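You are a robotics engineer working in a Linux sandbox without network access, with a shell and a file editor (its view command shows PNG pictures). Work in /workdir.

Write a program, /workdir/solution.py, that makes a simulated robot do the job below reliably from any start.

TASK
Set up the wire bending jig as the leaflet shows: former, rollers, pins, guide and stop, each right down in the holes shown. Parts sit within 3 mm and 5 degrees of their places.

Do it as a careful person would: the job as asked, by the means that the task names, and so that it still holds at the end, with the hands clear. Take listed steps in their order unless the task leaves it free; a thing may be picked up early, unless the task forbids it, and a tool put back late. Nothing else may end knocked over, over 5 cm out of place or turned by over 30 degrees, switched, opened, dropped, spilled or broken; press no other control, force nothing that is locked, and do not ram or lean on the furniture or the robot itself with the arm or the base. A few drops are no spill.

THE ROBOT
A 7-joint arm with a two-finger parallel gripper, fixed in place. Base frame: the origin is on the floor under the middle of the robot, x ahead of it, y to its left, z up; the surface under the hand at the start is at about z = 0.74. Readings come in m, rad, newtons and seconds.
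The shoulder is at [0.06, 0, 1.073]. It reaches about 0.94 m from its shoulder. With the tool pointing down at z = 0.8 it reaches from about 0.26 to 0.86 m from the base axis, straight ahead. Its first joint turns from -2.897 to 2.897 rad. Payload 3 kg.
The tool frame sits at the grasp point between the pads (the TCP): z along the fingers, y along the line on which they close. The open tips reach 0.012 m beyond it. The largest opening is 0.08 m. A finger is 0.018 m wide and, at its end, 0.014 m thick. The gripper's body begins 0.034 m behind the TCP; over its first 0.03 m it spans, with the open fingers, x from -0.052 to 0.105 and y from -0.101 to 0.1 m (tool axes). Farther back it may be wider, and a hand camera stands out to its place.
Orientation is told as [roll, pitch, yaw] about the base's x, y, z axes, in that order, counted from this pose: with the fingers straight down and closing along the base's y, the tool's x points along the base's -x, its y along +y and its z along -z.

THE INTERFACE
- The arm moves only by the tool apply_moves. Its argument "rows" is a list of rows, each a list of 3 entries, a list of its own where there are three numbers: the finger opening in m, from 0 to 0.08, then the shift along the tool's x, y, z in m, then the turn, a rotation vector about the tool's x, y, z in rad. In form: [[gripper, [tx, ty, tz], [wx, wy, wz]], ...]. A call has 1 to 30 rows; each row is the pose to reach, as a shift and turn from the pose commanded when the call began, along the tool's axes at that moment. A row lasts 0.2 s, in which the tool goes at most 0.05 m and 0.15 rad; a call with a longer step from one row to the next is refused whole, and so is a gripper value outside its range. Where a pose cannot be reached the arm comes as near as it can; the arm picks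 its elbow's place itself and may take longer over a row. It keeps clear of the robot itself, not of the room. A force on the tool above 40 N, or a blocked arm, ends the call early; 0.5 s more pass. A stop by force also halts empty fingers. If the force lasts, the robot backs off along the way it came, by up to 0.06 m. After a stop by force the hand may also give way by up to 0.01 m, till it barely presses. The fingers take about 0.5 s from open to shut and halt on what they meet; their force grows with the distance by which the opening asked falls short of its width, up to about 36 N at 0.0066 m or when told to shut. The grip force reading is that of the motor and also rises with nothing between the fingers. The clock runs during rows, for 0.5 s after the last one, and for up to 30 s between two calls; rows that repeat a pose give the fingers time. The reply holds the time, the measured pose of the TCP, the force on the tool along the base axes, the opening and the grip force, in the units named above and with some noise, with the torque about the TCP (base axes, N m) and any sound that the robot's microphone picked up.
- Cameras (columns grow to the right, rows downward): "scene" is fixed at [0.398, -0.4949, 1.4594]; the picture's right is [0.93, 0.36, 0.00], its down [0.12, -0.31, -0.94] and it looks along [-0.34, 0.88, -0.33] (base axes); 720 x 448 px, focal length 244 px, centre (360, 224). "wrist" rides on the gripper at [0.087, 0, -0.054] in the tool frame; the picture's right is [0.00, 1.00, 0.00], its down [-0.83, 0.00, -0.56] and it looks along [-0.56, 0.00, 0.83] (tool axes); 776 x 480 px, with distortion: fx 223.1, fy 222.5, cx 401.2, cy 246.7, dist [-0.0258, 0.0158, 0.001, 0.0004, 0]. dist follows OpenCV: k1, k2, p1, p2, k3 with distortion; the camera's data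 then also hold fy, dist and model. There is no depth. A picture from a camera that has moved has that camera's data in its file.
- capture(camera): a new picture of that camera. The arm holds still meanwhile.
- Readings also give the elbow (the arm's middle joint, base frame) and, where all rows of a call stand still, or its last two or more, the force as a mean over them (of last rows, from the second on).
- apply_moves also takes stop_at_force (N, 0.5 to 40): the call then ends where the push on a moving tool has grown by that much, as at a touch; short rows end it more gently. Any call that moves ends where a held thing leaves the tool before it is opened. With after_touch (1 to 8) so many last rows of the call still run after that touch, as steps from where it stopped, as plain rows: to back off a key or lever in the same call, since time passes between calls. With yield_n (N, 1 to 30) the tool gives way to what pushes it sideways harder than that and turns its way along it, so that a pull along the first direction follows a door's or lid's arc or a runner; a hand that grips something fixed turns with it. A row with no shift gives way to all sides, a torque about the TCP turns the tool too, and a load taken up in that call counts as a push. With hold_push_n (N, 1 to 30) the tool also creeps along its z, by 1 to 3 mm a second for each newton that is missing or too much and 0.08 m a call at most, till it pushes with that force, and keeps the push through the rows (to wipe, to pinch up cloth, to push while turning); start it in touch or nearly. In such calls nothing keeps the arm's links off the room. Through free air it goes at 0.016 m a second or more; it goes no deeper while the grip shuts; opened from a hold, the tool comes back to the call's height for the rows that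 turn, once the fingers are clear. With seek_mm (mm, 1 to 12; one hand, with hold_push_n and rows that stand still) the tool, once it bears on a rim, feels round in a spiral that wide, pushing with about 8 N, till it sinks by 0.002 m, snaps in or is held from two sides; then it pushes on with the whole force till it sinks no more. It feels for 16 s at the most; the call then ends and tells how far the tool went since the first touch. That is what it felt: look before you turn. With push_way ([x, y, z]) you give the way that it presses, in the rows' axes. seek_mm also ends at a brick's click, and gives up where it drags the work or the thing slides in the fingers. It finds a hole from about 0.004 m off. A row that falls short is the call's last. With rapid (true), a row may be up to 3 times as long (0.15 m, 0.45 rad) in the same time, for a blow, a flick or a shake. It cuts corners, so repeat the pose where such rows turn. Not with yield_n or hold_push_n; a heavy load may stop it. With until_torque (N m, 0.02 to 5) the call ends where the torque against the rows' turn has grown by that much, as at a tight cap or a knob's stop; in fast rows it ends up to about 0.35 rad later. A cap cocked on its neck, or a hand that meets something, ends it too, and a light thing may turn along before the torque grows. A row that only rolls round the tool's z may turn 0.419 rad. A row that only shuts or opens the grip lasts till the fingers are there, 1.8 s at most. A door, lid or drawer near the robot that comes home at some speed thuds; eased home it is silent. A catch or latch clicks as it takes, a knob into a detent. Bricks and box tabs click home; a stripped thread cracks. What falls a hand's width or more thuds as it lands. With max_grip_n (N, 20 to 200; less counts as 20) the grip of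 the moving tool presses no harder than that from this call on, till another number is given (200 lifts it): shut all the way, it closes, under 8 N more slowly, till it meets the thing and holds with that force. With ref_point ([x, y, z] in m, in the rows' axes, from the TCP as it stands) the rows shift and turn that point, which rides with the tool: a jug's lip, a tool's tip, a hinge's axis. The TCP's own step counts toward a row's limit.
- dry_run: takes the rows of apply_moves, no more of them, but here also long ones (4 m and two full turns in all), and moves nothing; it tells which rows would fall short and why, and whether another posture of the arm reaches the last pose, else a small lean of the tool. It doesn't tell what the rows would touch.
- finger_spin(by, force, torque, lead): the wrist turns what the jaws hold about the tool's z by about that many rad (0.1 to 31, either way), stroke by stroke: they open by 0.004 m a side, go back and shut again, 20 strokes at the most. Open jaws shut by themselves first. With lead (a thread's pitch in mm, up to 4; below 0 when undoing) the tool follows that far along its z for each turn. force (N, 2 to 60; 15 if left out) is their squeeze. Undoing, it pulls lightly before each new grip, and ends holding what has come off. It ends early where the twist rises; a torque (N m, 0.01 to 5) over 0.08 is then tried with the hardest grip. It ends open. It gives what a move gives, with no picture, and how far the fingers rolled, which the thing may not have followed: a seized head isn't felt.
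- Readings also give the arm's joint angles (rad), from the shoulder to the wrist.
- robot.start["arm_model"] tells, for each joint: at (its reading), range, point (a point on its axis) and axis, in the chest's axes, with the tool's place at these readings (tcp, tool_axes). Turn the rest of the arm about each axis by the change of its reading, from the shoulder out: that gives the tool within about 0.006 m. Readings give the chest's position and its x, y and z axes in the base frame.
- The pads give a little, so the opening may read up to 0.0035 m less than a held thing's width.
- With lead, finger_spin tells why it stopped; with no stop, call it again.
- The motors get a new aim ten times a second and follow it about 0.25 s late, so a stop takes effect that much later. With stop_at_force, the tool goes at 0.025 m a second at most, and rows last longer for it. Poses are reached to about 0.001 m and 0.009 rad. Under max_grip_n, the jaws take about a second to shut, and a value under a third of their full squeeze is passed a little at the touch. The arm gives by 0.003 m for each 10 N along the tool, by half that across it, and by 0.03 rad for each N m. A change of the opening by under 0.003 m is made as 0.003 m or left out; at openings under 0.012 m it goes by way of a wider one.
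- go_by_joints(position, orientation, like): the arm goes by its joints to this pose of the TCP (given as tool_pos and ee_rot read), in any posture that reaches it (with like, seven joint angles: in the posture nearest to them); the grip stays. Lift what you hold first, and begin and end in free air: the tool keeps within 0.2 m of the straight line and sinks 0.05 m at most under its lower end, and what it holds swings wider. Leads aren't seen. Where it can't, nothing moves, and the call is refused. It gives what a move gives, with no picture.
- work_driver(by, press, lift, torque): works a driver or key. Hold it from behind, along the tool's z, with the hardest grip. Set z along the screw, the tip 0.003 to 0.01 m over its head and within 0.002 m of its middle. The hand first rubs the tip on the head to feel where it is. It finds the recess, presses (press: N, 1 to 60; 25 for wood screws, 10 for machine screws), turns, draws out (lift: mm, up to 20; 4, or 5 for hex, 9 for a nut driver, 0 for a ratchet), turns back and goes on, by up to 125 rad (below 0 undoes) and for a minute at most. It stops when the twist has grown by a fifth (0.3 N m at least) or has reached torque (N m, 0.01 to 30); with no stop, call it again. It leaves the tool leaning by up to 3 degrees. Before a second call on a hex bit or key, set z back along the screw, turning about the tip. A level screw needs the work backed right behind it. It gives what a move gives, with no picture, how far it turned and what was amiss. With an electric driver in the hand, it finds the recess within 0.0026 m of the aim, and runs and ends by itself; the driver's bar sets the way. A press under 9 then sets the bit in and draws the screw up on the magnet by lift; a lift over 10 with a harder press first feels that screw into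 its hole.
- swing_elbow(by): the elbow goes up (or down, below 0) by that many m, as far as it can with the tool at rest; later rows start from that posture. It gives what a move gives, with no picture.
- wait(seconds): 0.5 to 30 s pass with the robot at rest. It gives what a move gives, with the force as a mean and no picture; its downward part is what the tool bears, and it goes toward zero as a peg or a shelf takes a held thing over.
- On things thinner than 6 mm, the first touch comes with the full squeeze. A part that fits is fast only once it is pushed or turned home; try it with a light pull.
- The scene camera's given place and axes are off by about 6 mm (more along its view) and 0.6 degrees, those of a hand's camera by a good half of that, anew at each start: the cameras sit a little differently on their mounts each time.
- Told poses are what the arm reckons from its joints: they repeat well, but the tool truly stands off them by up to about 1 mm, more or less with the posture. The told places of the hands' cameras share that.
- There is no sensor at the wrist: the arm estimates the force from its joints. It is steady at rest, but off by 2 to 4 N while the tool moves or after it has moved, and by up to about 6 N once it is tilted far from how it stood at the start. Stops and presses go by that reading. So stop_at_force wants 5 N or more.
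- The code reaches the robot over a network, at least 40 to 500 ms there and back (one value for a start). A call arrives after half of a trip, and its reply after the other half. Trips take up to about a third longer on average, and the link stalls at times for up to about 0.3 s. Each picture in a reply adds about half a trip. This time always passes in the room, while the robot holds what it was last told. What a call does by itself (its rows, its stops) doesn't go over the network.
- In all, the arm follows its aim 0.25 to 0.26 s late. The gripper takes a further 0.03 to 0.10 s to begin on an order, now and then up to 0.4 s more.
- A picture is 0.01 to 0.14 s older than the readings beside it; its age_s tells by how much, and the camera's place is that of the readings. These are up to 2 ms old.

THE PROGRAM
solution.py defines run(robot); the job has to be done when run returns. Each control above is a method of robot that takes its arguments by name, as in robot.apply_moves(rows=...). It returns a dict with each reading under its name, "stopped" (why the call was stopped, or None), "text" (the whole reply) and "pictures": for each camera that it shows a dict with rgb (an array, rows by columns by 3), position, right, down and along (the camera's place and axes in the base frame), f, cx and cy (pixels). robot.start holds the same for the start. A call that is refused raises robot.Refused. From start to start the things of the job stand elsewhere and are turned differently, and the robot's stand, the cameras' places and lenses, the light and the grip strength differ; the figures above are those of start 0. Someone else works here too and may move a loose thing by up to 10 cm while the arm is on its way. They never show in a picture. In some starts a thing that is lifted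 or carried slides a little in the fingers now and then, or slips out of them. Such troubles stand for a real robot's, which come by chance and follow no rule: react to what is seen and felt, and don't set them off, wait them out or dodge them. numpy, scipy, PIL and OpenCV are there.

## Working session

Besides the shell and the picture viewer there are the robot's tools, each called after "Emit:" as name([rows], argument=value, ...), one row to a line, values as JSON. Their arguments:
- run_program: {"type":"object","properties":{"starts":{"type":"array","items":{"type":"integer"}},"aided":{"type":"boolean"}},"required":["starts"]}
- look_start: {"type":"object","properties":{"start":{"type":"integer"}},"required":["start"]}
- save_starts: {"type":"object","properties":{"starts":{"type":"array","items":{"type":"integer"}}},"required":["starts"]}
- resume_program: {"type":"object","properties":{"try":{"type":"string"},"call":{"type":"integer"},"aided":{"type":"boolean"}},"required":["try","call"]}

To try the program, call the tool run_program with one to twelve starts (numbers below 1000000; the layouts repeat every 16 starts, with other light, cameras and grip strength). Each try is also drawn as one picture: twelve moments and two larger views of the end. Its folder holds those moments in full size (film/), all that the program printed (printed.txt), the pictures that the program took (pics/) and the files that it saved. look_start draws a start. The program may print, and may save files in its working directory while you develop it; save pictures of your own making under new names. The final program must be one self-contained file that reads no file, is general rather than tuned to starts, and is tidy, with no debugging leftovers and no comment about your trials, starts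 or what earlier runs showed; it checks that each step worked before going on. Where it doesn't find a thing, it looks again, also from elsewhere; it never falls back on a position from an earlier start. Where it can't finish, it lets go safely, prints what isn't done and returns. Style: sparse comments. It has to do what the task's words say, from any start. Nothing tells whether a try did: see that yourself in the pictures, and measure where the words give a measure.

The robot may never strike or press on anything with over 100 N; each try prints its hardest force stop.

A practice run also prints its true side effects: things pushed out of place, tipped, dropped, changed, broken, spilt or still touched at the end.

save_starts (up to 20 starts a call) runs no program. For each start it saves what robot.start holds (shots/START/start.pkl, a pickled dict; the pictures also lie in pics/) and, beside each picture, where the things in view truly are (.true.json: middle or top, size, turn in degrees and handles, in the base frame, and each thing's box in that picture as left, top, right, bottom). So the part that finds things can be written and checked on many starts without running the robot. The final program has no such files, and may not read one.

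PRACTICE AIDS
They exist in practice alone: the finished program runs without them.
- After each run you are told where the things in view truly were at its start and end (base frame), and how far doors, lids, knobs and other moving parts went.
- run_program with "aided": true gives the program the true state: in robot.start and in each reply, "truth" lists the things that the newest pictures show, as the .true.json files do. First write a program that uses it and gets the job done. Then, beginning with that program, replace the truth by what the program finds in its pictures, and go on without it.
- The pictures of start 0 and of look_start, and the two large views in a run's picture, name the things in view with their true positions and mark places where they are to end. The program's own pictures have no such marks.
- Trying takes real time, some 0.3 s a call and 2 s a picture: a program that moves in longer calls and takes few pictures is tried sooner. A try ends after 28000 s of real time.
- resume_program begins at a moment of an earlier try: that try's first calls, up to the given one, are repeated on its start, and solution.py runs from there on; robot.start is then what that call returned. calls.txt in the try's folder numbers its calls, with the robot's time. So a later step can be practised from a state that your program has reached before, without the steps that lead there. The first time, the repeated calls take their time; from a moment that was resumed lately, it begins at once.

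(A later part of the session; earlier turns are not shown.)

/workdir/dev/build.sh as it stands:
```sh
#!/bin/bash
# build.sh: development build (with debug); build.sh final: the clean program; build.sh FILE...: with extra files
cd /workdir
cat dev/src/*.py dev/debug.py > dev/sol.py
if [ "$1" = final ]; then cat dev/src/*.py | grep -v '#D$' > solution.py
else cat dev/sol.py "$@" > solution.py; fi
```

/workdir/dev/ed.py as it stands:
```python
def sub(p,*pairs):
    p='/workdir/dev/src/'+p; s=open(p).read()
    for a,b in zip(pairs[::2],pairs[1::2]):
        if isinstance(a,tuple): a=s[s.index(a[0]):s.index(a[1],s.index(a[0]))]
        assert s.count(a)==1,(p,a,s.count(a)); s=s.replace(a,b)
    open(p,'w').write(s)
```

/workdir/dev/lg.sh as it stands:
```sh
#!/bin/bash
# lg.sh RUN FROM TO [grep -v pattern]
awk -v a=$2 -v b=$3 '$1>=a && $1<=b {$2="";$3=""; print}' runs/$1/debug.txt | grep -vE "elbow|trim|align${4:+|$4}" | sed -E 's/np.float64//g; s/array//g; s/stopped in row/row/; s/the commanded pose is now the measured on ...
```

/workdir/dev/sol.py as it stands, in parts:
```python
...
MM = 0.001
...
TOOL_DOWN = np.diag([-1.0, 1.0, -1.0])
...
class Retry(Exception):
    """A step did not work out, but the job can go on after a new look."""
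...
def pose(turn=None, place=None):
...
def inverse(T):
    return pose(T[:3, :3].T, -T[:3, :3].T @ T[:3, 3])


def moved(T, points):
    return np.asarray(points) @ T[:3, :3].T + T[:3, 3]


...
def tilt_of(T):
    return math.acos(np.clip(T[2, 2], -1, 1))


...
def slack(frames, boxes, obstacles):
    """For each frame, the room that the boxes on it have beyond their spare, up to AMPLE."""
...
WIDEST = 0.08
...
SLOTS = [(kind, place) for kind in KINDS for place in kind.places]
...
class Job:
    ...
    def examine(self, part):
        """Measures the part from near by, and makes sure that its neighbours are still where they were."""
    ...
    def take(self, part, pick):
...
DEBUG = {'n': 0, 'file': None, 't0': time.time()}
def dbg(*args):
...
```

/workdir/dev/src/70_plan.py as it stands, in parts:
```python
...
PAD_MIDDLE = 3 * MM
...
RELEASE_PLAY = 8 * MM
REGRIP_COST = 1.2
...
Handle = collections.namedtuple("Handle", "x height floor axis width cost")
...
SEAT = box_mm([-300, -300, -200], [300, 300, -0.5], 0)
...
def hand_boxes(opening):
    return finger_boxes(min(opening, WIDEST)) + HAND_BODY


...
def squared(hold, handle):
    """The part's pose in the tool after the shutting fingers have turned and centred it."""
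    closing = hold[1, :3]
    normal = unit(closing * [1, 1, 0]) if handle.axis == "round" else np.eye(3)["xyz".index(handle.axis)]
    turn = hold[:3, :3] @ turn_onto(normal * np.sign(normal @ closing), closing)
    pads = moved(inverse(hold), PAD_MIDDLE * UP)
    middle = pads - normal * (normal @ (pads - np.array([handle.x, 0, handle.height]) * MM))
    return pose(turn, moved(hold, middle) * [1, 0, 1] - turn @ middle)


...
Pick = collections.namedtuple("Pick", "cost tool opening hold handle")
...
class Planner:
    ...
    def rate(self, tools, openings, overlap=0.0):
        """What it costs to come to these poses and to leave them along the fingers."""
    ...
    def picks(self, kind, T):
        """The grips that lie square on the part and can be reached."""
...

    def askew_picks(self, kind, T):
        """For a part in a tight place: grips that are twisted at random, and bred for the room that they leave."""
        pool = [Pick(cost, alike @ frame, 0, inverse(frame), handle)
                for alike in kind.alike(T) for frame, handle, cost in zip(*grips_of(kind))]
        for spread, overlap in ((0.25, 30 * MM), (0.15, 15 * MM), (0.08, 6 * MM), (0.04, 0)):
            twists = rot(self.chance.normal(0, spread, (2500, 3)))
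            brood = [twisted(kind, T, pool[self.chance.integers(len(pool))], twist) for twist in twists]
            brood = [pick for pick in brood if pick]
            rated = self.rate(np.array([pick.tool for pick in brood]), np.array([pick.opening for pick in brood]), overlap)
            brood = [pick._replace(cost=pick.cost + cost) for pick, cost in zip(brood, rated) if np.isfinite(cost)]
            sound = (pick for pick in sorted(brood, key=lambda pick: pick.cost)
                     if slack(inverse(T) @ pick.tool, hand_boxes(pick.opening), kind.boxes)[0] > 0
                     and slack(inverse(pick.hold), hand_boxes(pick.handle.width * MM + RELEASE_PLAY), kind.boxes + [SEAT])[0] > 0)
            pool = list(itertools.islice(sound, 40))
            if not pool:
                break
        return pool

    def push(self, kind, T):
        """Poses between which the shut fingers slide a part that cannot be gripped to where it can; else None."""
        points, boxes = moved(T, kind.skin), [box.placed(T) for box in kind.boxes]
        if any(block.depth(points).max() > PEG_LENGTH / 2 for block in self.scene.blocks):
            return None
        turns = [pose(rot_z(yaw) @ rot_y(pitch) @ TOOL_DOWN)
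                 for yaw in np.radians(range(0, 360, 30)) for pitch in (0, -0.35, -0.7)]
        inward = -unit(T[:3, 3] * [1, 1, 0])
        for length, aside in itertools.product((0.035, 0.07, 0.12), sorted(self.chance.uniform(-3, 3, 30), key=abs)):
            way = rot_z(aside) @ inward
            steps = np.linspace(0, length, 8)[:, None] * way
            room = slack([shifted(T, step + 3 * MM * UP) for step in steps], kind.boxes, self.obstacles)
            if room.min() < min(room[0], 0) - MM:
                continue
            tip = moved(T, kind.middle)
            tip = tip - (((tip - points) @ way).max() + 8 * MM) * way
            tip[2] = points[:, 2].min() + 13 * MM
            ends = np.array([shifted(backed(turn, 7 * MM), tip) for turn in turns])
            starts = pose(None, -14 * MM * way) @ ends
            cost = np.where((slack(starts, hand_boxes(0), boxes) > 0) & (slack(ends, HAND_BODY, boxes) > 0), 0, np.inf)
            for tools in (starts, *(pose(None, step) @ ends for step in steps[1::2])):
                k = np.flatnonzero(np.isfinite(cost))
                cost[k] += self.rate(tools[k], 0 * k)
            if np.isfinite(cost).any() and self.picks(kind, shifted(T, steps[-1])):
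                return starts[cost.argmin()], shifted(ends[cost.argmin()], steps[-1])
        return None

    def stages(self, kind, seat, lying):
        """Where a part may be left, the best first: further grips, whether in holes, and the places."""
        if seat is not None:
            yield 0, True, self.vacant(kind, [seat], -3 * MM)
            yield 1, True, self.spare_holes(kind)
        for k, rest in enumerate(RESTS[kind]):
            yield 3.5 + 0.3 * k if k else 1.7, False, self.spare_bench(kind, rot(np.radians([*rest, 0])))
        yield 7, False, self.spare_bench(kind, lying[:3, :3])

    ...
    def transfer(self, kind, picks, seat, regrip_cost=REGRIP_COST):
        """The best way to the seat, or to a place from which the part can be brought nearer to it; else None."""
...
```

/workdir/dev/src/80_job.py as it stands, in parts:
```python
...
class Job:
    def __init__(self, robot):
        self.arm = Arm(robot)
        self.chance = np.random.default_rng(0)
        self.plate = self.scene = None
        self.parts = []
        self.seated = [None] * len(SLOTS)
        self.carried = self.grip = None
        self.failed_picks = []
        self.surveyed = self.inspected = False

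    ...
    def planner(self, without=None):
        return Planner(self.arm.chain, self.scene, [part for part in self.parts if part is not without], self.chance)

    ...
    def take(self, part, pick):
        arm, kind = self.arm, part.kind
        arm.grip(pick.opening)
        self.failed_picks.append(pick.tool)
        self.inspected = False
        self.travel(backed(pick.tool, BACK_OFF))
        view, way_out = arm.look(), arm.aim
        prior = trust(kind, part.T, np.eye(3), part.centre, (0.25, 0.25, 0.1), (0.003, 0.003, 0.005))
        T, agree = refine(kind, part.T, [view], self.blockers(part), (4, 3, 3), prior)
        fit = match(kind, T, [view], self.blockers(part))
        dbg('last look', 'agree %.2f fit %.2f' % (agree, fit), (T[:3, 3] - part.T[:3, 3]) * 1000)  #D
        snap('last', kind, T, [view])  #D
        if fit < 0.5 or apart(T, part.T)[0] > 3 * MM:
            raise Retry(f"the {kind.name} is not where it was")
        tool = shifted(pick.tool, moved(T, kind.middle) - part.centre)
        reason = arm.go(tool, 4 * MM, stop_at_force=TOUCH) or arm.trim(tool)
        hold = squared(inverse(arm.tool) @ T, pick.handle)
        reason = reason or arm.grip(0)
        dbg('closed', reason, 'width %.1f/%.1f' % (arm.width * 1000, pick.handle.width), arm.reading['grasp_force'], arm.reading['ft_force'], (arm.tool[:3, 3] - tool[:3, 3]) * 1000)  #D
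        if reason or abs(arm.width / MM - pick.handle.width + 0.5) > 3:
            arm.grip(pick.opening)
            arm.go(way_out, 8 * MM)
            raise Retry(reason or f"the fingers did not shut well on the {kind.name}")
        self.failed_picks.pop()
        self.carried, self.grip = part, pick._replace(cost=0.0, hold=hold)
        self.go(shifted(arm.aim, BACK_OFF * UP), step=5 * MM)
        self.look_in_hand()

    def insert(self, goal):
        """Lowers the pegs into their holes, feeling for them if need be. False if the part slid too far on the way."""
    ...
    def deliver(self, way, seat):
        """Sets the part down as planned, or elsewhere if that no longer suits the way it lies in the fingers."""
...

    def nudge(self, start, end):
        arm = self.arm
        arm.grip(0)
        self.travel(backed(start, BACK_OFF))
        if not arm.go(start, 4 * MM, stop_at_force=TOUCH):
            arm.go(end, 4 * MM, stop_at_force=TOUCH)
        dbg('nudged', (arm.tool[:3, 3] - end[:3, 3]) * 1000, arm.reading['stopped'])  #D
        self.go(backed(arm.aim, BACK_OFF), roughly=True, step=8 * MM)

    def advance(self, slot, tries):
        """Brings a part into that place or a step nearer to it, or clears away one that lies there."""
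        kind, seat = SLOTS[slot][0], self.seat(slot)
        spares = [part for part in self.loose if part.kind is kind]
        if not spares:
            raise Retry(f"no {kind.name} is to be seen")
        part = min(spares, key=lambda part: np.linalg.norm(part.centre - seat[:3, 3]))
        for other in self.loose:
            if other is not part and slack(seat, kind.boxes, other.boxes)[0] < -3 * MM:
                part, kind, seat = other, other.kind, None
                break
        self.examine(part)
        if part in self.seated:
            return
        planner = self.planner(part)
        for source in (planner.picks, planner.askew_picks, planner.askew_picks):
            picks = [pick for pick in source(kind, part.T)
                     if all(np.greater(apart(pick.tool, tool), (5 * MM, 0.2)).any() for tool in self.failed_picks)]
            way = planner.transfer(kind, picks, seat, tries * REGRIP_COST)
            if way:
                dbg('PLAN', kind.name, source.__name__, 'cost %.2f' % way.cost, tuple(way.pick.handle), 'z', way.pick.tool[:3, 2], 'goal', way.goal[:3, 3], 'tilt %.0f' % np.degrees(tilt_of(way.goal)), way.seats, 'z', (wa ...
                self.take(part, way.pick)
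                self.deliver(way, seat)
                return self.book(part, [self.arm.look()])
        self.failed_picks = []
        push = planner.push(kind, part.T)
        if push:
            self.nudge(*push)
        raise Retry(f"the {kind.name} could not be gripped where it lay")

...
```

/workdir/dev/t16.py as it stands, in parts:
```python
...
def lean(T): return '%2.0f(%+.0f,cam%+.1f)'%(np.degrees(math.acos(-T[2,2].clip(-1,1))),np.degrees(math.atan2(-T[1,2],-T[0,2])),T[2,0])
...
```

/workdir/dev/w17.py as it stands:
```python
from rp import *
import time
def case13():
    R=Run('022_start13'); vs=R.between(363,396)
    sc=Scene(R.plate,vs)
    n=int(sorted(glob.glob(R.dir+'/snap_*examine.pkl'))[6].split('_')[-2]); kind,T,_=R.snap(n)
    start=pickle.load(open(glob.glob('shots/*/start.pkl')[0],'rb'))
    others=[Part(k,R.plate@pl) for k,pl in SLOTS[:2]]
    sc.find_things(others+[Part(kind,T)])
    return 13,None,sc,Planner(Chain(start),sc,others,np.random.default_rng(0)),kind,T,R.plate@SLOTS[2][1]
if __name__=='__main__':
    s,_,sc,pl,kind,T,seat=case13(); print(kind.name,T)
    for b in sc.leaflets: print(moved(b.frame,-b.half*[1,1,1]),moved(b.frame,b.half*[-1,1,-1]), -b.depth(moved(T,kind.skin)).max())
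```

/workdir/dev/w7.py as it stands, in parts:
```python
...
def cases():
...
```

```bash
cd /workdir; python - <<'E'
import sys; sys.path.insert(0,'dev')
from ed import sub
sub('70_plan.py',
('    def push(self, kind, T):','    def stages(self'),'''    def pinches(self, kind, T):
        """For a part that no handle can be got at: any two opposite spots, to lift it out to the open bench."""
        points, found = moved(T, kind.skin), []
        angles = self.chance.uniform([-0.4, -1.2, -math.pi], [0.4, 1.2, math.pi], (20000, 3))
        turns = Rotation.from_euler("xyz", angles).as_matrix() @ TOOL_DOWN
        for turn, spot in zip(turns, self.chance.choice(points, len(turns))):
            local = (points - spot) @ turn
            local = local[(np.abs(local[:, ::2]) < 10 * MM).all(1)]
            sides = np.array([local[:, 1].min(), local[:, 1].max()])
            touches = np.array([local[np.abs(local[:, 1] - side) < MM, ::2].mean(0) for side in sides])
            width = 2 * round(np.ptp(sides) / 2, 3)
            holds = np.abs(touches).max() < 6.5 * MM and np.linalg.norm(touches[0] - touches[1]) < 0.35 * width
            if holds and 11 * MM < width <= WIDEST - RELEASE_PLAY:
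                tool = pose(turn, spot + turn @ [0, sides.mean(), -PAD_MIDDLE])
                hold = inverse(tool) @ T
                lever = np.linalg.norm(moved(hold, kind.middle)[::2])
                found.append(Pick(30 * lever, tool, width + RELEASE_PLAY, hold, Handle(0, 0, 0, None, width / MM, 0)))
        return list(itertools.islice(self.ranked(kind, found), 40))

''',
('            brood = [pick for pick in brood if pick]','            if not pool:'),'''            seatable = (pick for pick in self.ranked(kind, [pick for pick in brood if pick], overlap)
                        if slack(inverse(pick.hold), hand_boxes(pick.handle.width * MM + RELEASE_PLAY),
                                 kind.boxes + [SEAT])[0] > 0)
            pool = list(itertools.islice(seatable, 40))
''',
'''    def askew_picks(self, kind, T):''','''    def ranked(self, kind, T, picks, overlap=0.0):
        """Those picks that can be reached without touching the part at T, the cheapest first."""
        rated = self.rate(np.reshape([pick.tool for pick in picks], (-1, 4, 4)),
                          np.array([pick.opening for pick in picks]), overlap) + [pick.cost for pick in picks]
        for k in np.argsort(rated)[:np.isfinite(rated).sum()]:
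            if slack(inverse(T) @ picks[k].tool, hand_boxes(picks[k].opening), kind.boxes)[0] > 0:
                yield picks[k]._replace(cost=rated[k])

    def askew_picks(self, kind, T):''',
'self.ranked(kind, [pick for','self.ranked(kind, T, [pick for',
'self.ranked(kind, found)','self.ranked(kind, T, found)',
'''    closing = hold[1, :3]
''','''    if handle.axis is None:
        return hold
    closing = hold[1, :3]
''')
sub('80_job.py',
('    def nudge(self','    def advance(self'),'',
('        self.failed_picks = []\n        push = planner','        raise Retry(f"the {kind.name} could not'),'        self.failed_picks = []\n',
'for source in (planner.picks, planner.askew_picks, planner.askew_picks):','for source, aim in ((planner.picks, seat), *[(planner.askew_picks, seat)] * 2, (planner.pinches, None)):',
'way = planner.transfer(kind, picks, seat, tries * REGRIP_COST)','way = planner.transfer(kind, picks, aim, tries * REGRIP_COST)',
'                self.deliver(way, seat)','                self.deliver(way, aim)',
'pick.handle.width + 0.5) > 3:','pick.handle.width + 0.5) > (3 if pick.handle.axis else 10):')
E
sed -n '/def ranked/,/def pinches/p' dev/src/70_plan.py; bash dev/build.sh
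cat > dev/w18.py <<'E'
from w7 import *
from w17 import case13
for s,D,sc,pl,kind,T,seat in itertools.chain([case13()],cases()):
    c=moved(T,kind.middle); P=pl.picks(kind,T); A=P or pl.askew_picks(kind,T)
    if A: print(s,kind.name,'has picks',len(P),len(A)); continue
    t0=time.time(); Q=pl.pinches(kind,T); t1=time.time()-t0; w=pl.transfer(kind,Q,None)
    print(s,kind.name,'t%.0f'%np.degrees(tilt_of(T)),'r %.2f'%np.hypot(*c[:2]),(c-sc.plate[:3,3]),'pinch',len(Q),'%.1fs'%t1,w and ('w%.0f'%w.pick.handle.width,lean(w.pick.tool),'c %.2f'%w.pick.cost,'-> t%.0f'%np.degrees(tilt_of(w.goal)),lean(w.goal@inverse(w.pick.hold))),flush=True)
E
python dev/w18.py
```

```text
    def ranked(self, kind, T, picks, overlap=0.0):
        """Those picks that can be reached without touching the part at T, the cheapest first."""
        rated = self.rate(np.reshape([pick.tool for pick in picks], (-1, 4, 4)),
                          np.array([pick.opening for pick in picks]), overlap) + [pick.cost for pick in picks]
        for k in np.argsort(rated)[:np.isfinite(rated).sum()]:
            if slack(inverse(T) @ picks[k].tool, hand_boxes(picks[k].opening), kind.boxes)[0] > 0:
                yield picks[k]._replace(cost=rated[k])

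    def askew_picks(self, kind, T):
        """For a part in a tight place: grips that are twisted at random, and bred for the room that they leave."""
        pool = [Pick(cost, alike @ frame, 0, inverse(frame), handle)
                for alike in kind.alike(T) for frame, handle, cost in zip(*grips_of(kind))]
        for spread, overlap in ((0.25, 30 * MM), (0.15, 15 * MM), (0.08, 6 * MM), (0.04, 0)):
            twists = rot(self.chance.normal(0, spread, (2500, 3)))
            brood = [twisted(kind, T, pool[self.chance.integers(len(pool))], twist) for twist in twists]
            seatable = (pick for pick in self.ranked(kind, T, [pick for pick in brood if pick], overlap)
                        if slack(inverse(pick.hold), hand_boxes(pick.handle.width * MM + RELEASE_PLAY),
                                 kind.boxes + [SEAT])[0] > 0)
            pool = list(itertools.islice(seatable, 40))
            if not pool:
                break
        return pool

    def pinches(self, kind, T):
13 roller t111 r 0.80 [ 0.11  0.25 -0.01] pinch 28 1.2s ('w34', ' 4(-134,cam-0.0)', 'c 0.96', '-> t90', '36(+46,cam-0.5)')
17 guide has picks 0 40
17 stop t180 r 0.79 [ 0.1   0.08 -0.01] pinch 40 1.2s ('w20', ' 1(-85,cam-0.0)', 'c 1.08', '-> t105', '74(-90,cam+1.0)')
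18 roller t111 r 0.76 [ 0.11  0.12 -0.01] pinch 26 1.3s ('w42', '14(+172,cam-0.2)', 'c 0.45', '-> t90', '23(-36,cam+0.4)')
19 former t90 r 0.76 [ 0.09 -0.16  0.01] pinch 8 1.5s ('w34', '16(+55,cam-0.3)', 'c 1.17', '-> t90', '16(-131,cam-0.3)')
19 former t117 r 0.78 [0.16 0.13 0.01] pinch 39 1.5s ('w44', '10(+125,cam-0.1)', 'c 0.91', '-> t90', '28(+8,cam-0.5)')
21 guide t90 r 0.87 [ 0.11 -0.19  0.  ] pinch 0 1.3s None
23 roller t180 r 0.65 [-0.   -0.14 -0.  ] pinch 1 1.3s ('w30', '30(+84,cam-0.5)', 'c 1.39', '-> t110', '40(+2,cam+0.6)')
18 former has picks 36 36
18 roller t111 r 0.78 [ 0.04 -0.11  0.01] pinch 40 1.3s ('w40', '32(+101,cam-0.5)', 'c 0.89', '-> t90', ' 3(+60,cam-0.0)')
20 roller t111 r 0.90 [ 0.13 -0.2  -0.01] pinch 0 1.2s None
26 stop t90 r 1.02 [ 0.34 -0.12 -0.01] pinch 0 1.2s None
26 former t180 r 0.66 [-0.02  0.14  0.01] pinch 40 1.5s ('w54', ' 3(+50,cam+0.0)', 'c 0.51', '-> t180', ' 3(+80,cam+0.0)')
28 roller t111 r 0.78 [ 0.15  0.1  -0.01] pinch 40 1.3s ('w40', '26(+150,cam+0.4)', 'c 0.76', '-> t90', ' 5(+79,cam-0.0)')
17 guide t90 r 0.91 [ 0.14 -0.17  0.  ] pinch 1 1.3s ('w46', '43(+97,cam+0.6)', 'c 2.53', '-> t90', '43(-4,cam+0.6)')
19 roller t180 r 0.81 [ 0.15 -0.13 -0.  ] pinch 8 1.2s ('w34', '27(+131,cam-0.3)', 'c 1.73', '-> t110', '52(+23,cam+0.8)')
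21 former has picks 8 8
21 roller t111 r 0.77 [ 0.09  0.13 -0.01] pinch 40 1.3s ('w42', '15(+175,cam-0.2)', 'c 0.68', '-> t90', '23(+32,cam+0.4)')
21 guide has picks 23 23
21 former t117 r 0.56 [-0.12  0.25  0.01] pinch 40 1.5s ('w66', '13(-25,cam+0.2)', 'c 0.58', '-> t90', '14(-148,cam-0.2)')
21 stop has picks 116 116
23 pin has picks 49 49
23 former has picks 82 82
25 stop t180 r 0.70 [-0.01 -0.08  0.01] pinch 20 1.1s ('w48', ' 5(+83,cam-0.1)', 'c 0.99', '-> t180', ' 5(-127,cam-0.1)')
25 pin t180 r 0.81 [ 0.07 -0.18 -0.  ] pinch 0 1.1s None
27 guide has picks 2 2
29 former has picks 20 20
29 guide t90 r 0.95 [ 0.27 -0.   -0.01] pinch 0 1.3s None
31 former t180 r 0.85 [ 0.11 -0.14  0.01] pinch 3 1.3s ('w52', '39(+74,cam-0.6)', 'c 1.32', '-> t90', '51(-62,cam+0.8)')
31 roller has picks 0 1
25 guide t0 r 0.88 [ 0.14 -0.17  0.01] pinch 0 1.2s None
28 pin t180 r 0.69 [-0.01 -0.14 -0.  ] pinch 3 1.3s ('w14', '29(+99,cam-0.5)', 'c 1.48', '-> t115', '36(-28,cam+0.6)')
29 roller t111 r 0.73 [0.06 0.07 0.01] pinch 40 1.4s ('w34', ' 3(-71,cam-0.0)', 'c 0.74', '-> t90', '21(+0,cam+0.4)')
30 pin t0 r 0.74 [ 0.02 -0.15  0.01] pinch 0 1.2s None
```

```bash
cd /workdir; cat > dev/x5.py <<'E'


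DEBUG['limit'] = 3500
_advance = Job.advance
PINCHED = set()


def advance(self, slot, tries):
    if slot not in PINCHED:
        PINCHED.add(slot)
        kind, seat = SLOTS[slot][0], self.seat(slot)
        part = min([p for p in self.loose if p.kind is kind], key=lambda part: np.linalg.norm(part.centre - seat[:3, 3]))
        self.examine(part)
        planner = self.planner(part)
        picks = planner.pinches(kind, part.T)
        way = planner.transfer(kind, picks[len(picks) // 2:], None)
        dbg('FORCED', kind.name, part.centre, 'tilt %.0f' % np.degrees(tilt_of(part.T)), len(picks), way and (way.pick.handle.width, way.pick.tool[:3, 2], np.degrees(tilt_of(way.goal))))
        if way:
            self.take(part, way.pick)
            self.deliver(way, None)
            return
    return _advance(self, slot, tries)


Job.advance = advance
E
bash dev/build.sh dev/x5.py
```

```text
(no output)
```

Emit:
run_program(starts=[0,1,5,10,11,13])

```text
start 0: the program ran to its end; ended at 1003 s after 493 calls; force stops 0; side effects: none; picture: runs/023_start0/film.png
truly, at the start (base frame, m): bow former middle [0.839, 0.437, 0.764], turned 88.0 degrees; brass roller middle [0.773, 0.263, 0.755], turned 94.0 degrees; brass roller middle [0.688, 0.345, 0.762], turned -140.0 degrees; bending pin middle [0.465, 0.355, 0.764], turned 145.0 degrees; bending pin middle [0.578, 0.336, 0.764], turned -151.0 degrees; wire guide middle [0.61, 0.405, 0.765], turned -90.0 degrees; stop block middle [0.356, 0.355, 0.761], turned 134.0 degrees
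truly, at the end (base frame, m): bow former middle [0.625, 0.029, 0.77], turned -90.0 degrees; brass roller middle [0.675, -0.013, 0.77], turned 144.0 degrees; brass roller middle [0.575, -0.013, 0.77], turned 139.0 degrees; bending pin middle [0.6, -0.063, 0.77], turned 86.0 degrees; bending pin middle [0.65, -0.063, 0.77], turned 118.0 degrees; wire guide middle [0.663, -0.113, 0.767], turned 180.0 degrees; stop block middle [0.588, -0.138, 0.767], turned -180.0 degrees; feeder cone middle [0.545, -0.235, 0.757], turned -90.0 degrees; mesh tube middle [0.655, -0.235, 0.795], turned -90.0 degrees
Looking again: stopped in row 6: the held thing left the tool; the commanded pose is 
The jig is set up.

start 1: the program ran to its end; ended at 887 s after 461 calls; force stops 0; side effects: none; picture: runs/023_start1/film.png
truly, at the start (base frame, m): bow former middle [0.735, 0.21, 0.768], turned -90.0 degrees; brass roller middle [0.817, 0.115, 0.758], turned 151.0 degrees; brass roller middle [0.712, -0.005, 0.755], turned 178.0 degrees; bending pin middle [0.523, 0.143, 0.764], turned 67.0 degrees; bending pin middle [0.531, 0.031, 0.764], turned -11.0 degrees; wire guide middle [0.691, 0.146, 0.758], turned 3.0 degrees; stop block middle [0.847, 0.28, 0.761], turned 177.0 degrees; wing nut middle [0.445, 0.551, 0.937], turned -90.0 degrees; scrap tray middle [0.56, 0.405, 0.752], turned -90.0 degrees
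truly, at the end (base frame, m): bow former middle [0.675, -0.171, 0.77], turned -90.0 degrees; brass roller middle [0.625, -0.213, 0.77], turned -171.0 degrees; brass roller middle [0.725, -0.213, 0.77], turned -115.0 degrees; bending pin middle [0.65, -0.263, 0.77], turned -163.0 degrees; bending pin middle [0.7, -0.263, 0.77], turned 135.0 degrees; wire guide middle [0.713, -0.313, 0.767], turned 180.0 degrees; stop block middle [0.637, -0.338, 0.767], turned 0.0 degrees; feeder cone middle [0.595, -0.435, 0.757], turned -90.0 degrees; mesh tube middle [0.705, -0.435, 0.795], turned -90.0 degrees
The jig is set up.

start 5: the program ran to its end; ended at 1311 s after 617 calls; force stops 0; side effects: none; picture: runs/023_start5/film.png
truly, at the start (base frame, m): bow former middle [0.775, 0.323, 0.763], turned 139.0 degrees; brass roller middle [0.796, 0.124, 0.764], turned -157.0 degrees; brass roller middle [0.658, 0.042, 0.755], turned -11.0 degrees; bending pin middle [0.566, 0.004, 0.764], turned 85.0 degrees; bending pin middle [0.615, 0.108, 0.768], turned -90.0 degrees; wire guide middle [0.654, 0.319, 0.763], turned -77.0 degrees; stop block middle [0.493, -0.068, 0.761], turned 142.0 degrees; feeder cone middle [0.595, -0.385, 0.757], turned -90.0 degrees; mesh tube middle [0.705, -0.385, 0.795], turned -90.0 degrees
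truly, at the end (base frame, m): bow former middle [0.675, -0.121, 0.77], turned -90.0 degrees; brass roller middle [0.725, -0.163, 0.77], turned 176.0 degrees; brass roller middle [0.625, -0.163, 0.77], turned 142.0 degrees; bending pin middle [0.7, -0.213, 0.77], turned 101.0 degrees; bending pin middle [0.65, -0.213, 0.77], turned -136.0 degrees; wire guide middle [0.713, -0.263, 0.767], turned -180.0 degrees; stop block middle [0.638, -0.288, 0.767], turned 180.0 degrees; feeder cone middle [0.595, -0.385, 0.757], turned -90.0 degrees; mesh tube middle [0.705, -0.385, 0.795], turned -90.0 degrees
Looking again: the former is not in the fingers as it should be
Looking again: stopped in row 10: the held thing left the tool; the commanded pose is
Looking again: stopped in row 7: the held thing left the tool; the commanded pose is 
The jig is set up.

start 10: the program ran to its end; ended at 930 s after 483 calls; force stops 0; side effects: none; picture: runs/023_start10/film.png
truly, at the start (base frame, m): bow former middle [0.735, 0.41, 0.768], turned -90.0 degrees; brass roller middle [0.75, 0.286, 0.768], turned -90.0 degrees; brass roller middle [0.662, 0.196, 0.755], turned -171.0 degrees; bending pin middle [0.535, 0.383, 0.747], turned -89.0 degrees; bending pin middle [0.528, 0.24, 0.764], turned -118.0 degrees; wire guide middle [0.66, 0.405, 0.765], turned -90.0 degrees; stop block middle [0.808, 0.275, 0.761], turned 48.0 degrees; wing nut middle [0.445, 0.751, 0.937], turned -90.0 degrees; scrap tray middle [0.56, 0.605, 0.752], turned -90.0 degrees
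truly, at the end (base frame, m): bow former middle [0.675, 0.029, 0.77], turned -90.0 degrees; brass roller middle [0.725, -0.013, 0.77], turned -122.0 degrees; brass roller middle [0.625, -0.013, 0.77], turned -3.0 degrees; bending pin middle [0.65, -0.063, 0.77], turned 155.0 degrees; bending pin middle [0.7, -0.063, 0.77], turned -125.0 degrees; wire guide middle [0.713, -0.113, 0.767], turned 180.0 degrees; stop block middle [0.638, -0.138, 0.767], turned 180.0 degrees; feeder cone middle [0.595, -0.235, 0.757], turned -90.0 degrees; mesh tube middle [0.705, -0.235, 0.795], turned -90.0 degrees
Looking again: the pin is not where it was
The jig is set up.

start 11: the program ran to its end; ended at 991 s after 487 calls; force stops 0; side effects: none; picture: runs/023_start11/film.png
truly, at the start (base frame, m): bow former middle [0.747, 0.196, 0.765], turned 161.0 degrees; brass roller middle [0.74, 0.058, 0.764], turned 127.0 degrees; brass roller middle [0.596, 0.059, 0.764], turned -142.0 degrees; bending pin middle [0.565, 0.158, 0.768], turned -90.0 degrees; bending pin middle [0.47, -0.047, 0.764], turned 75.0 degrees; wire guide middle [0.636, 0.195, 0.757], turned -180.0 degrees; stop block middle [0.481, 0.107, 0.75], turned -91.0 degrees
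truly, at the end (base frame, m): bow former middle [0.625, -0.121, 0.77], turned -90.0 degrees; brass roller middle [0.575, -0.163, 0.77], turned -102.0 degrees; brass roller middle [0.675, -0.163, 0.77], turned -169.0 degrees; bending pin middle [0.6, -0.213, 0.77], turned 155.0 degrees; bending pin middle [0.65, -0.213, 0.77], turned 164.0 degrees; wire guide middle [0.663, -0.263, 0.767], turned 0.0 degrees; stop block middle [0.588, -0.288, 0.767], turned 0.0 degrees; feeder cone middle [0.545, -0.385, 0.757], turned -90.0 degrees; mesh tube middle [0.655, -0.385, 0.795], turned -90.0 degrees
The jig is set up.

start 13: the program ran to its end; ended at 2875 s after 1623 calls; force stops 0; side effects: none; picture: runs/023_start13/film.png
truly, at the start (base frame, m): bow former middle [0.735, 0.36, 0.768], turned -90.0 degrees; brass roller middle [0.732, 0.162, 0.764], turned -143.0 degrees; brass roller middle [0.601, 0.075, 0.764], turned 145.0 degrees; bending pin middle [0.437, 0.165, 0.764], turned 3.0 degrees; bending pin middle [0.488, 0.189, 0.764], turned -46.0 degrees; wire guide middle [0.649, 0.293, 0.757], turned 0.0 degrees; stop block middle [0.421, 0.373, 0.761], turned -126.0 degrees; scrap tray middle [0.56, 0.555, 0.752], turned -90.0 degrees; wing nut middle [0.445, 0.701, 0.937], turned -90.0 degrees
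truly, at the end (base frame, m): bow former middle [0.675, -0.021, 0.77], turned -89.0 degrees; brass roller middle [0.725, -0.063, 0.77], turned 180.0 degrees; brass roller middle [0.625, -0.063, 0.77], turned 33.0 degrees; bending pin middle [0.65, -0.113, 0.77], turned -67.0 degrees; bending pin middle [0.7, -0.113, 0.77], turned -125.0 degrees; wire guide middle [0.712, -0.163, 0.767], turned 0.0 degrees; stop block middle [0.638, -0.188, 0.767], turned 0.0 degrees; feeder cone middle [0.595, -0.285, 0.757], turned -90.0 degrees; mesh tube middle [0.705, -0.285, 0.795], turned -90.0 degrees
Looking again: stopped in row 10: the held thing left the tool; the commanded pose is
Looking again: stopped in row 7: the held thing left the tool; the commanded pose is 
Looking again: stopped in row 10: the held thing left the tool; the commanded pose is
Looking again: stopped in row 5: the held thing left the tool; the commanded pose is 
Looking again: stopped in row 10: the held thing left the tool; the commanded pose is
Looking again: stopped in row 5: the held thing left the tool; the commanded pose is 
Looking again: stopped in row 5: the held thing left the tool; the commanded pose is 
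Looking again: stopped in row 8: the held thing left the tool; the commanded pose is 
Looking again: stopped in row 10: the held thing left the tool; the commanded pose is
Looking again: stopped in row 6: the held thing left the tool; the commanded pose is 
Looking again: stopped in row 10: the held thing left the tool; the commanded pose is
Looking again: stopped in row 5: the held thing left the tool; the commanded pose is 
Looking again: no guide is to be seen
Looking again: stopped in row 11: the force on the tool changed by as much as was ask
Looking again: stopped in row 12: the force on the tool changed by as much as was ask
Looking again: the guide is not in the fingers as it should be
Looking again: stopped in row 8: the held thing left the tool; the commanded pose is 
Looking again: stopped in row 9: the held thing left the tool; the commanded pose is 
Looking again: stopped in row 6: the held thing left the tool; the commanded pose is 
Looking again: stopped in row 4: the held thing left the tool; the commanded pose is 
Looking again: stopped in row 10: the held thing left the tool; the commanded pose is
Looking again: stopped in row 6: the held thing left the tool; the commanded pose is 
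Looking again: the guide is not in the fingers as it should be
The jig is set up.
```

```bash
cd /workdir; W=190 dev/lg.sh 023_start13 0 3000 "sight|lag|  off|holes|plate|found" | grep -E "PLAN|FORCED|RETRY|closed|laid|SEEK|hand" | sed -E 's/; the commanded.*//' | cut -c1-175
```

```text
82.2 FORCED former [0.735 0.36 0.766] tilt 0 40 ((22.0), ([0.015, 0.01 , -1. ]), (0.0))
102.3 closed None width 21.0/22.0 21.5 [0.5, 0.1, -0.7] [0.505 -0.254 -0.21 ]
105.0 hand score 2.86 fit 0.97 [-0.1 -0.092 0.587] [0.001 0.001 0.003] width 21.0
119.9 laid [0.328 0.22 0.835] [0.6, -1.7, -3.8]
139.1 PLAN former picks cost 0.03 (0, 24, 12.6, 'round', 21.6, 0) z [0. -0. -1.] goal [0.676 -0.026 0.761] tilt 0 True z [0. 0. -1.]
157.0 closed None width 21.3/21.6 22.0 [-0.3, 1.5, -1.2] [0.118 0.203 0.229]
159.7 hand score 2.46 fit 0.96 [0.044 0.151 -0.365] [-0.001 0.001 -0.005] width 21.3
165.3 hand score 2.33 fit 0.92 [-0.001 0.098 0.205] [-0. 0.001 0.003] width 21.3
193.7 FORCED roller [0.601 0.075 0.771] tilt 0 40 ((30.0), ([-0.002, 0.004, -1. ]), (0.0))
215.8 closed None width 29.7/30.0 21.3 [-0.4, 1.1, -0.6] [0.071 -0.3 -0.487]
218.5 hand score 2.84 fit 0.96 [-0.067 0.194 -0.471] [0. -0. -0.001] width 29.7
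231.0 laid [0.7 0.599 0.648] [-0.4, 1.1, -1.1]
252.6 PLAN roller picks cost 0.11 (0, 25, 14.4, 'round', 15.7, 0.1) z [0. -0. -1.] goal [0.726 -0.063 0.761] tilt 0 True z [0. 0. -1.]
269.0 closed None width 15.4/15.7 21.8 [0.1, 0.5, -1.1] [0.343 0.06 0.25 ]
271.8 RETRY row 10: the held thing left the tool; 
325.9 PLAN roller picks cost 0.11 (0, 25, 14.4, 'round', 15.7, 0.1) z [0. -0. -1.] goal [0.726 -0.063 0.761] tilt 0 True z [0. 0. -1.]
341.5 closed None width 15.4/15.7 21.6 [0.1, 0.3, -1.8] [-0.25 0.006 0.069]
344.2 hand score 2.86 fit 0.96 [-0.015 0.112 -0.446] [-0.001 -0. 0. ] width 15.4
346.6 RETRY row 7: the held thing left the tool; 
394.2 PLAN roller picks cost 0.11 (0, 25, 14.4, 'round', 15.7, 0.1) z [0. -0. -1.] goal [0.726 -0.063 0.761] tilt 0 True z [0. 0. -1.]
409.6 closed None width 15.4/15.7 21.5 [0.1, 1.2, -0.7] [-0.045 -0.211 -0.156]
412.3 hand score 2.83 fit 0.96 [-0.026 0.124 -0.44 ] [-0.001 0.001 -0. ] width 15.4
417.6 hand score 2.76 fit 0.95 [-0.039 0.085 -0.013] [-0. 0.001 -0. ] width 15.4
449.9 FORCED roller [0.49 -0.083 0.771] tilt 0 40 ((30.0), ([-0.051, 0.104, -0.993]), (0.0))
469.8 closed None width 29.7/30.0 21.9 [1.7, 2.1, -0.7] [-0.184 0.718 0.37 ]
472.5 hand score 2.84 fit 0.97 [0.072 0.094 -0.873] [-0. -0. 0.001] width 29.7
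475.2 RETRY row 10: the held thing left the tool; 
525.8 PLAN roller picks cost 9.55 (0, 10, 0, 'round', 30.6, 0) z [-0.309 -0.155 -0.938] goal [0.448 0.009 0.755] tilt 90 False z [0. 0. -1.]
548.3 closed None width 30.1/30.6 21.8 [0.2, 0.8, 0.7] [0.422 -0.395 0.131]
551.0 hand score 1.82 fit 0.89 [-0.968 0.01 2.639] [0. -0. -0.] width 30.1
559.3 laid [0.917 0.31 -2.053] [0.2, -0.5, -0.5]
580.1 PLAN roller picks cost 1.34 (0, 25, 14.4, 'round', 15.7, 0.1) z [-0.766 -0.005 -0.643] goal [0.626 -0.063 0.761] tilt 0 True z [0.322 0.556 -0.766]
597.4 closed None width 15.4/15.7 21.8 [0.7, -0.2, 0.6] [0.692 -0.065 -0.867]
600.1 hand score 1.81 fit 0.83 [-1.904 0.018 1.433] [0. 0. 0.] width 15.4
601.9 RETRY row 5: the held thing left the tool; 
651.6 PLAN roller picks cost 18.65 (0, 10, 0, 'round', 30.6, 0) z [-0.267 -0.211 -0.94 ] goal [0.384 -0.153 0.755] tilt 90 False z [0. 0. -1.]
670.8 closed None width 29.7/30.6 21.9 [2.4, 1.7, -0.4] [-0.482 -0.024 0.017]
673.5 hand score 2.17 fit 0.87 [0.304 -0.007 -0.954] [0. 0. -0.] width 29.7
684.0 laid [-0.049 -0.051 1.555] [-0.1, -0.2, -1.6]
707.9 PLAN roller picks cost 1.48 (0, 25, 14.4, 'round', 15.7, 0.1) z [-0.434 0.249 -0.866] goal [0.626 -0.063 0.761] tilt 0 True z [0.613 0.611 -0.5 ]
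721.4 closed None width 15.4/15.7 22.3 [-0.5, 1.1, -0.4] [0.375 -0.423 -0.781]
723.7 RETRY row 10: the held thing left the tool; 
781.6 PLAN roller picks cost 27.75 (0, 10, 0, 'round', 30.6, 0) z [-0.336 0.02 -0.942] goal [0.454 0.015 0.755] tilt 90 False z [0. 0. -1.]
799.7 closed None width 30.1/30.6 22.1 [-1.3, 0.5, -0.9] [-0.278 -0.023 0.203]
801.1 RETRY row 5: the held thing left the tool; 
852.2 PLAN roller picks cost 1.56 (0, 25, 14.4, 'round', 15.7, 0.1) z [-0.639 -0.07 -0.766] goal [0.626 -0.063 0.761] tilt 0 True z [0.384 0.663 -0.643]
868.0 closed None width 15.4/15.7 22.4 [-0.7, 1.2, 0.4] [-0.041 0.377 -0.321]
870.6 hand score 2.27 fit 0.90 [0.896 0.15 -1.265] [0.001 0. 0.001] width 15.4
880.2 hand score 2.49 fit 0.97 [-2.912 0.024 1.738] [0. 0. 0.] width 15.4
908.2 FORCED pin [0.489 0.189 0.771] tilt 0 40 ((14.0), ([0.014, -0.048, -0.999]), (8.537736462515939e-07))
929.5 closed None width 14.3/14.0 21.5 [-1.3, 0.0, 0.5] [0.287 -0.151 0.325]
932.1 hand score 2.16 fit 0.94 [-0.435 0.006 8.74 ] [0. 0. -0.] width 14.3
936.7 RETRY row 5: the held thing left the tool; 
981.5 PLAN pin picks cost 0.07 (0, 17, 0, 'round', 14.6, 0) z [0. -0. -1.] goal [0.701 -0.113 0.761] tilt 0 True z [0. 0. -1.]
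997.4 closed None width 14.3/14.6 22.6 [0.8, 0.5, -1.4] [0.081 0.272 0.065]
999.4 RETRY row 8: the held thing left the tool; 
1047.8 PLAN pin picks cost 0.07 (0, 17, 0, 'round', 14.6, 0) z [0. -0. -1.] goal [0.701 -0.113 0.761] tilt 0 True z [0. 0. -1.]
1064.7 closed None width 14.3/14.6 21.8 [-0.6, 0.4, -0.9] [-0.294 -0.513 -0.754]
1067.3 hand score 2.15 fit 0.90 [-0.014 0.043 -0.734] [0. -0. -0.] width 14.3
1075.9 hand score 2.50 fit 0.94 [-0.015 0.036 0.042] [0. -0. -0.] width 14.3
1085.0 SEEK [-1.096 -0.093 -0.201] [0.5, -0.4, -0.8] row 5: it sank and bears again, or is held from two sides; 
1112.3 FORCED pin [0.438 0.165 0.771] tilt 0 40 ((14.0), ([0.027, 0.023, -0.999]), (0.0))
1130.7 closed None width 14.3/14.0 22.1 [0.6, -1.3, -2.1] [0.374 0.193 -0.096]
1133.3 hand score 2.61 fit 0.93 [-0.045 0.126 -1.071] [0.001 0. 0.001] width 14.3
1141.9 laid [0.413 0.241 1.294] [0.1, 1.0, -0.2]
1166.0 PLAN pin picks cost 0.07 (0, 17, 0, 'round', 14.6, 0) z [0. 0. -1.] goal [0.651 -0.113 0.761] tilt 0 True z [0. 0. -1.]
1183.0 closed None width 14.3/14.6 21.9 [1.2, 0.8, -1.1] [-0.117 0.42 -0.241]
1185.6 hand score 1.91 fit 0.83 [-0.004 0.016 -1.307] [-0. 0. -0.] width 14.3
1194.1 hand score 2.56 fit 0.95 [-0.022 0.049 1.053] [0. 0. -0.] width 14.3
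1219.8 FORCED guide [0.65 0.288 0.763] tilt 44 40 ((44.0), ([0.022, 0.54 , -0.842]), (0.0))
1235.3 closed None width 44.1/44.0 22.2 [-2.5, 0.3, -1.5] [0.395 0.339 -0.283]
1238.0 hand score 1.86 fit 0.84 [-2.386 0.008 3.752] [-0. 0.001 -0.001] width 44.1
1245.0 RETRY row 10: the held thing left the tool; 
1316.8 PLAN guide picks cost 5.85 (0, 18, 0, 'x', 43.4, 0.05) z [-0.14 0.329 -0.934] goal [0.459 0.234 0.754] tilt 0 False z [-0.75 -0.433 -0.5 ]
1332.5 closed None width 43.7/43.4 21.5 [-0.8, -0.4, 6.9] [1.157 0.613 1.558]
1337.0 hand score 1.86 fit 0.73 [0.14 0.051 0.366] [0. -0. -0.001] width 43.7
1343.3 RETRY row 6: the held thing left the tool; 
1405.3 PLAN guide picks cost 16.61 (0, 10, None, 'y', 19.2, 0.3) z [-0.406 0.292 -0.866] goal [0.549 0.106 0.762] tilt 90 False z [-0.75 -0.433 -0.5 ]
1423.7 closed None width 19.9/19.2 22.5 [0.3, -0.5, 0.1] [-0.595 -0.233 -0.426]
1426.4 hand score 2.14 fit 0.89 [0.031 0.033 0.061] [0. 0. 0.] width 19.9
1438.8 laid [0.305 -1.189 0.818] [0.0, 1.2, 3.0]
1458.9 PLAN guide picks cost 6.71 (12.5, 18, 0, 'y', 19.2, 0.4) z [0.381 0.184 -0.906] goal [0.626 -0. 0.761] tilt 0 True z [-0.001 -0.906 -0.423]
1479.0 closed None width 19.9/19.2 22.3 [-0.9, -0.6, -2.3] [-0.249 -0.085 0.05 ]
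1481.4 RETRY row 10: the held thing left the tool; 
1530.2 PLAN guide picks cost 7.88 (12.5, 18, 0, 'y', 19.2, 0.4) z [0.392 0.159 -0.906] goal [0.626 -0. 0.761] tilt 0 True z [-0.001 -0.906 -0.423]
1545.7 closed None width 19.9/19.2 21.2 [0.2, 0.2, -3.6] [-0.124 0.257 0.119]
1548.3 hand score 1.79 fit 0.66 [-0.126 0.106 -0.251] [-0. -0. -0.001] width 19.9
1550.2 RETRY row 5: the held thing left the tool; 
1653.4 RETRY no guide is to be seen
1763.8 PLAN guide picks cost 32.97 (0, 18, 0, 'x', 43.4, 0.05) z [0.192 0.082 -0.978] goal [0.471 0.244 0.75 ] tilt 90 False z [0.075 0.044 -0.996]
1778.4 closed row 11: the force on the tool changed by as much as was asked
1781.8 RETRY row 11: the force on the tool changed by as much as was asked
1843.2 PLAN guide picks cost 17.94 (0, 18, 0, 'x', 43.4, 0.05) z [0.436 0.245 -0.866] goal [0.459 0.234 0.754] tilt 0 False z [-0.75 -0.433 -0.5 ]
1860.3 closed row 12: the force on the tool changed by as much as was asked
1863.6 RETRY row 12: the force on the tool changed by as much as was asked
1931.0 PLAN guide picks cost 20.81 (0, 25, 0, 'x', 43.4, 0.2) z [0.408 0.238 -0.881] goal [0.489 -0.081 0.754] tilt 0 False z [0. 0.94 -0.342]
1949.9 closed None width 43.7/43.4 22.3 [-1.8, -1.1, -1.2] [0.885 0.874 0.939]
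1952.6 hand score 1.01 fit 0.44 [0.807 -0.003 1.502] [-0. -0. 0.] width 43.7
1952.6 RETRY the guide is not in the fingers as it should be
1966.5 laid [0.4 -0.119 -0.253] [-2.9, -1.1, -3.6]
2041.3 PLAN guide picks cost 21.94 (0, 18, 0, 'x', 43.4, 0.05) z [0.001 0.5 -0.866] goal [0.459 0.234 0.754] tilt 0 False z [-0.75 -0.433 -0.5 ]
2055.8 closed None width 43.7/43.4 21.7 [-1.5, -0.5, -0.2] [-0.788 -0.228 -0.035]
2057.8 RETRY row 8: the held thing left the tool; 
2119.2 FORCED stop [0.421 0.373 0.768] tilt 0 40 ((44.0), ([0.007, -0.018, -1. ]), (0.0))
2132.6 closed None width 44.4/44.0 22.0 [0.5, 0.4, 0.1] [0.663 -0.426 -0.757]
2135.3 hand score 2.34 fit 0.93 [-0.049 0.073 0.079] [-0. -0. -0.] width 44.4
2148.1 RETRY row 9: the held thing left the tool; 
2196.0 PLAN stop picks cost 0.24 (0, 18, 0, 'x', 43.4, 0.05) z [0.087 -0.01 -0.996] goal [0.638 -0.188 0.761] tilt 0 True z [-0. -0.087 -0.996]
2214.0 closed None width 44.1/43.4 22.4 [0.1, 0.2, -1.4] [0.276 0.343 0.902]
2216.7 hand score 2.03 fit 0.76 [-0.121 0.052 -1.3 ] [-0. -0. -0.] width 43.7
2224.0 hand score 1.96 fit 0.71 [0.005 0.066 0.065] [-0. -0. -0.] width 43.7
2282.4 PLAN guide picks cost 4.39 (0, 25, 0, 'x', 43.4, 0.2) z [-0.005 0.463 -0.887] goal [0.462 0.297 0.754] tilt 0 False z [-0.47 -0.814 -0.342]
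2295.2 closed None width 43.7/43.4 21.5 [-0.1, -0.9, -3.0] [-0.239 0.505 -0.922]
2297.9 hand score 1.31 fit 0.47 [0.139 0.012 0.267] [-0. -0. -0.001] width 43.7
2305.3 RETRY row 6: the held thing left the tool; 
2359.6 PLAN guide picks cost 11.64 (0, 10, None, 'y', 19.2, 0.3) z [-0.499 -0.024 -0.866] goal [0.518 0.099 0.762] tilt 90 False z [-0.866 0. -0.5 ]
2393.6 closed None width 19.9/19.2 22.5 [-0.7, 1.0, 1.8] [-0.147 0.062 -0.043]
2396.3 hand score 2.18 fit 0.91 [0.035 0.027 0.108] [0. 0. 0.] width 19.9
2404.6 RETRY row 4: the held thing left the tool; 
2455.3 PLAN guide picks cost 5.56 (12.5, 18, 0, 'y', 19.2, 0.4) z [0.319 0.277 -0.906] goal [0.626 -0. 0.761] tilt 0 True z [-0.001 -0.906 -0.423]
2470.6 closed None width 19.9/19.2 22.1 [-1.1, -1.2, -2.1] [0.663 -0.111 0.029]
2473.3 hand score 2.34 fit 0.85 [-0.101 0.165 -0.15 ] [0.001 0. -0.002] width 19.9
2477.5 RETRY row 10: the held thing left the tool; 
2541.6 PLAN guide picks cost 9.89 (0, 18, 0, 'x', 43.4, 0.05) z [0.14 0.48 -0.866] goal [0.462 0.297 0.754] tilt 0 False z [-0.433 -0.75 -0.5 ]
2561.4 closed None width 44.1/43.4 21.9 [-0.5, -0.7, -1.7] [-0.036 -0.423 -0.706]
2564.0 hand score 1.31 fit 0.52 [-0.571 0.003 -0.991] [0. 0. -0.] width 44.1
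2567.4 RETRY row 6: the held thing left the tool; 
2635.7 PLAN guide picks cost 12.79 (0, 25, 0, 'x', 43.4, 0.2) z [0.188 0.446 -0.875] goal [0.462 0.297 0.754] tilt 0 False z [-0.47 -0.814 -0.342]
2651.1 closed None width 43.7/43.4 21.6 [-1.0, -0.9, -2.0] [-0.295 -0.381 -0.596]
2653.8 hand score 0.90 fit 0.30 [0.355 0.001 0.643] [-0. -0. -0.] width 43.7
2653.8 RETRY the guide is not in the fingers as it should be
2670.2 laid [0.553 -0.129 0.628] [-0.7, 0.9, 2.6]
2741.6 PLAN guide picks cost 13.77 (0, 25, 0, 'x', 43.4, 0.2) z [-0.392 -0.658 -0.643] goal [0.504 0.099 0.754] tilt 0 False z [-0.643 0. -0.766]
2758.9 closed None width 43.7/43.4 21.9 [1.5, 0.6, 2.9] [-0.041 0.027 0.09 ]
2761.6 hand score 2.08 fit 0.88 [1.056 0.131 -1.052] [0. 0. 0.] width 43.7
2774.1 laid [0.088 0.27 -0.384] [0.0, 2.0, 1.2]
2796.2 PLAN guide picks cost 0.17 (0, 18, 0, 'x', 43.4, 0.05) z [0. 0. -1.] goal [0.713 -0.163 0.761] tilt 0 True z [0. 0. -1.]
2811.5 closed None width 44.1/43.4 22.4 [0.9, -0.6, 0.2] [-0.288 0.69 -0.84 ]
2814.2 hand score 1.52 fit 0.60 [-0. 0.016 -1.848] [-0. 0. 0.] width 44.1
2827.7 hand score 2.19 fit 0.85 [0.001 0.037 0.121] [-0. 0. 0.] width 43.7
```

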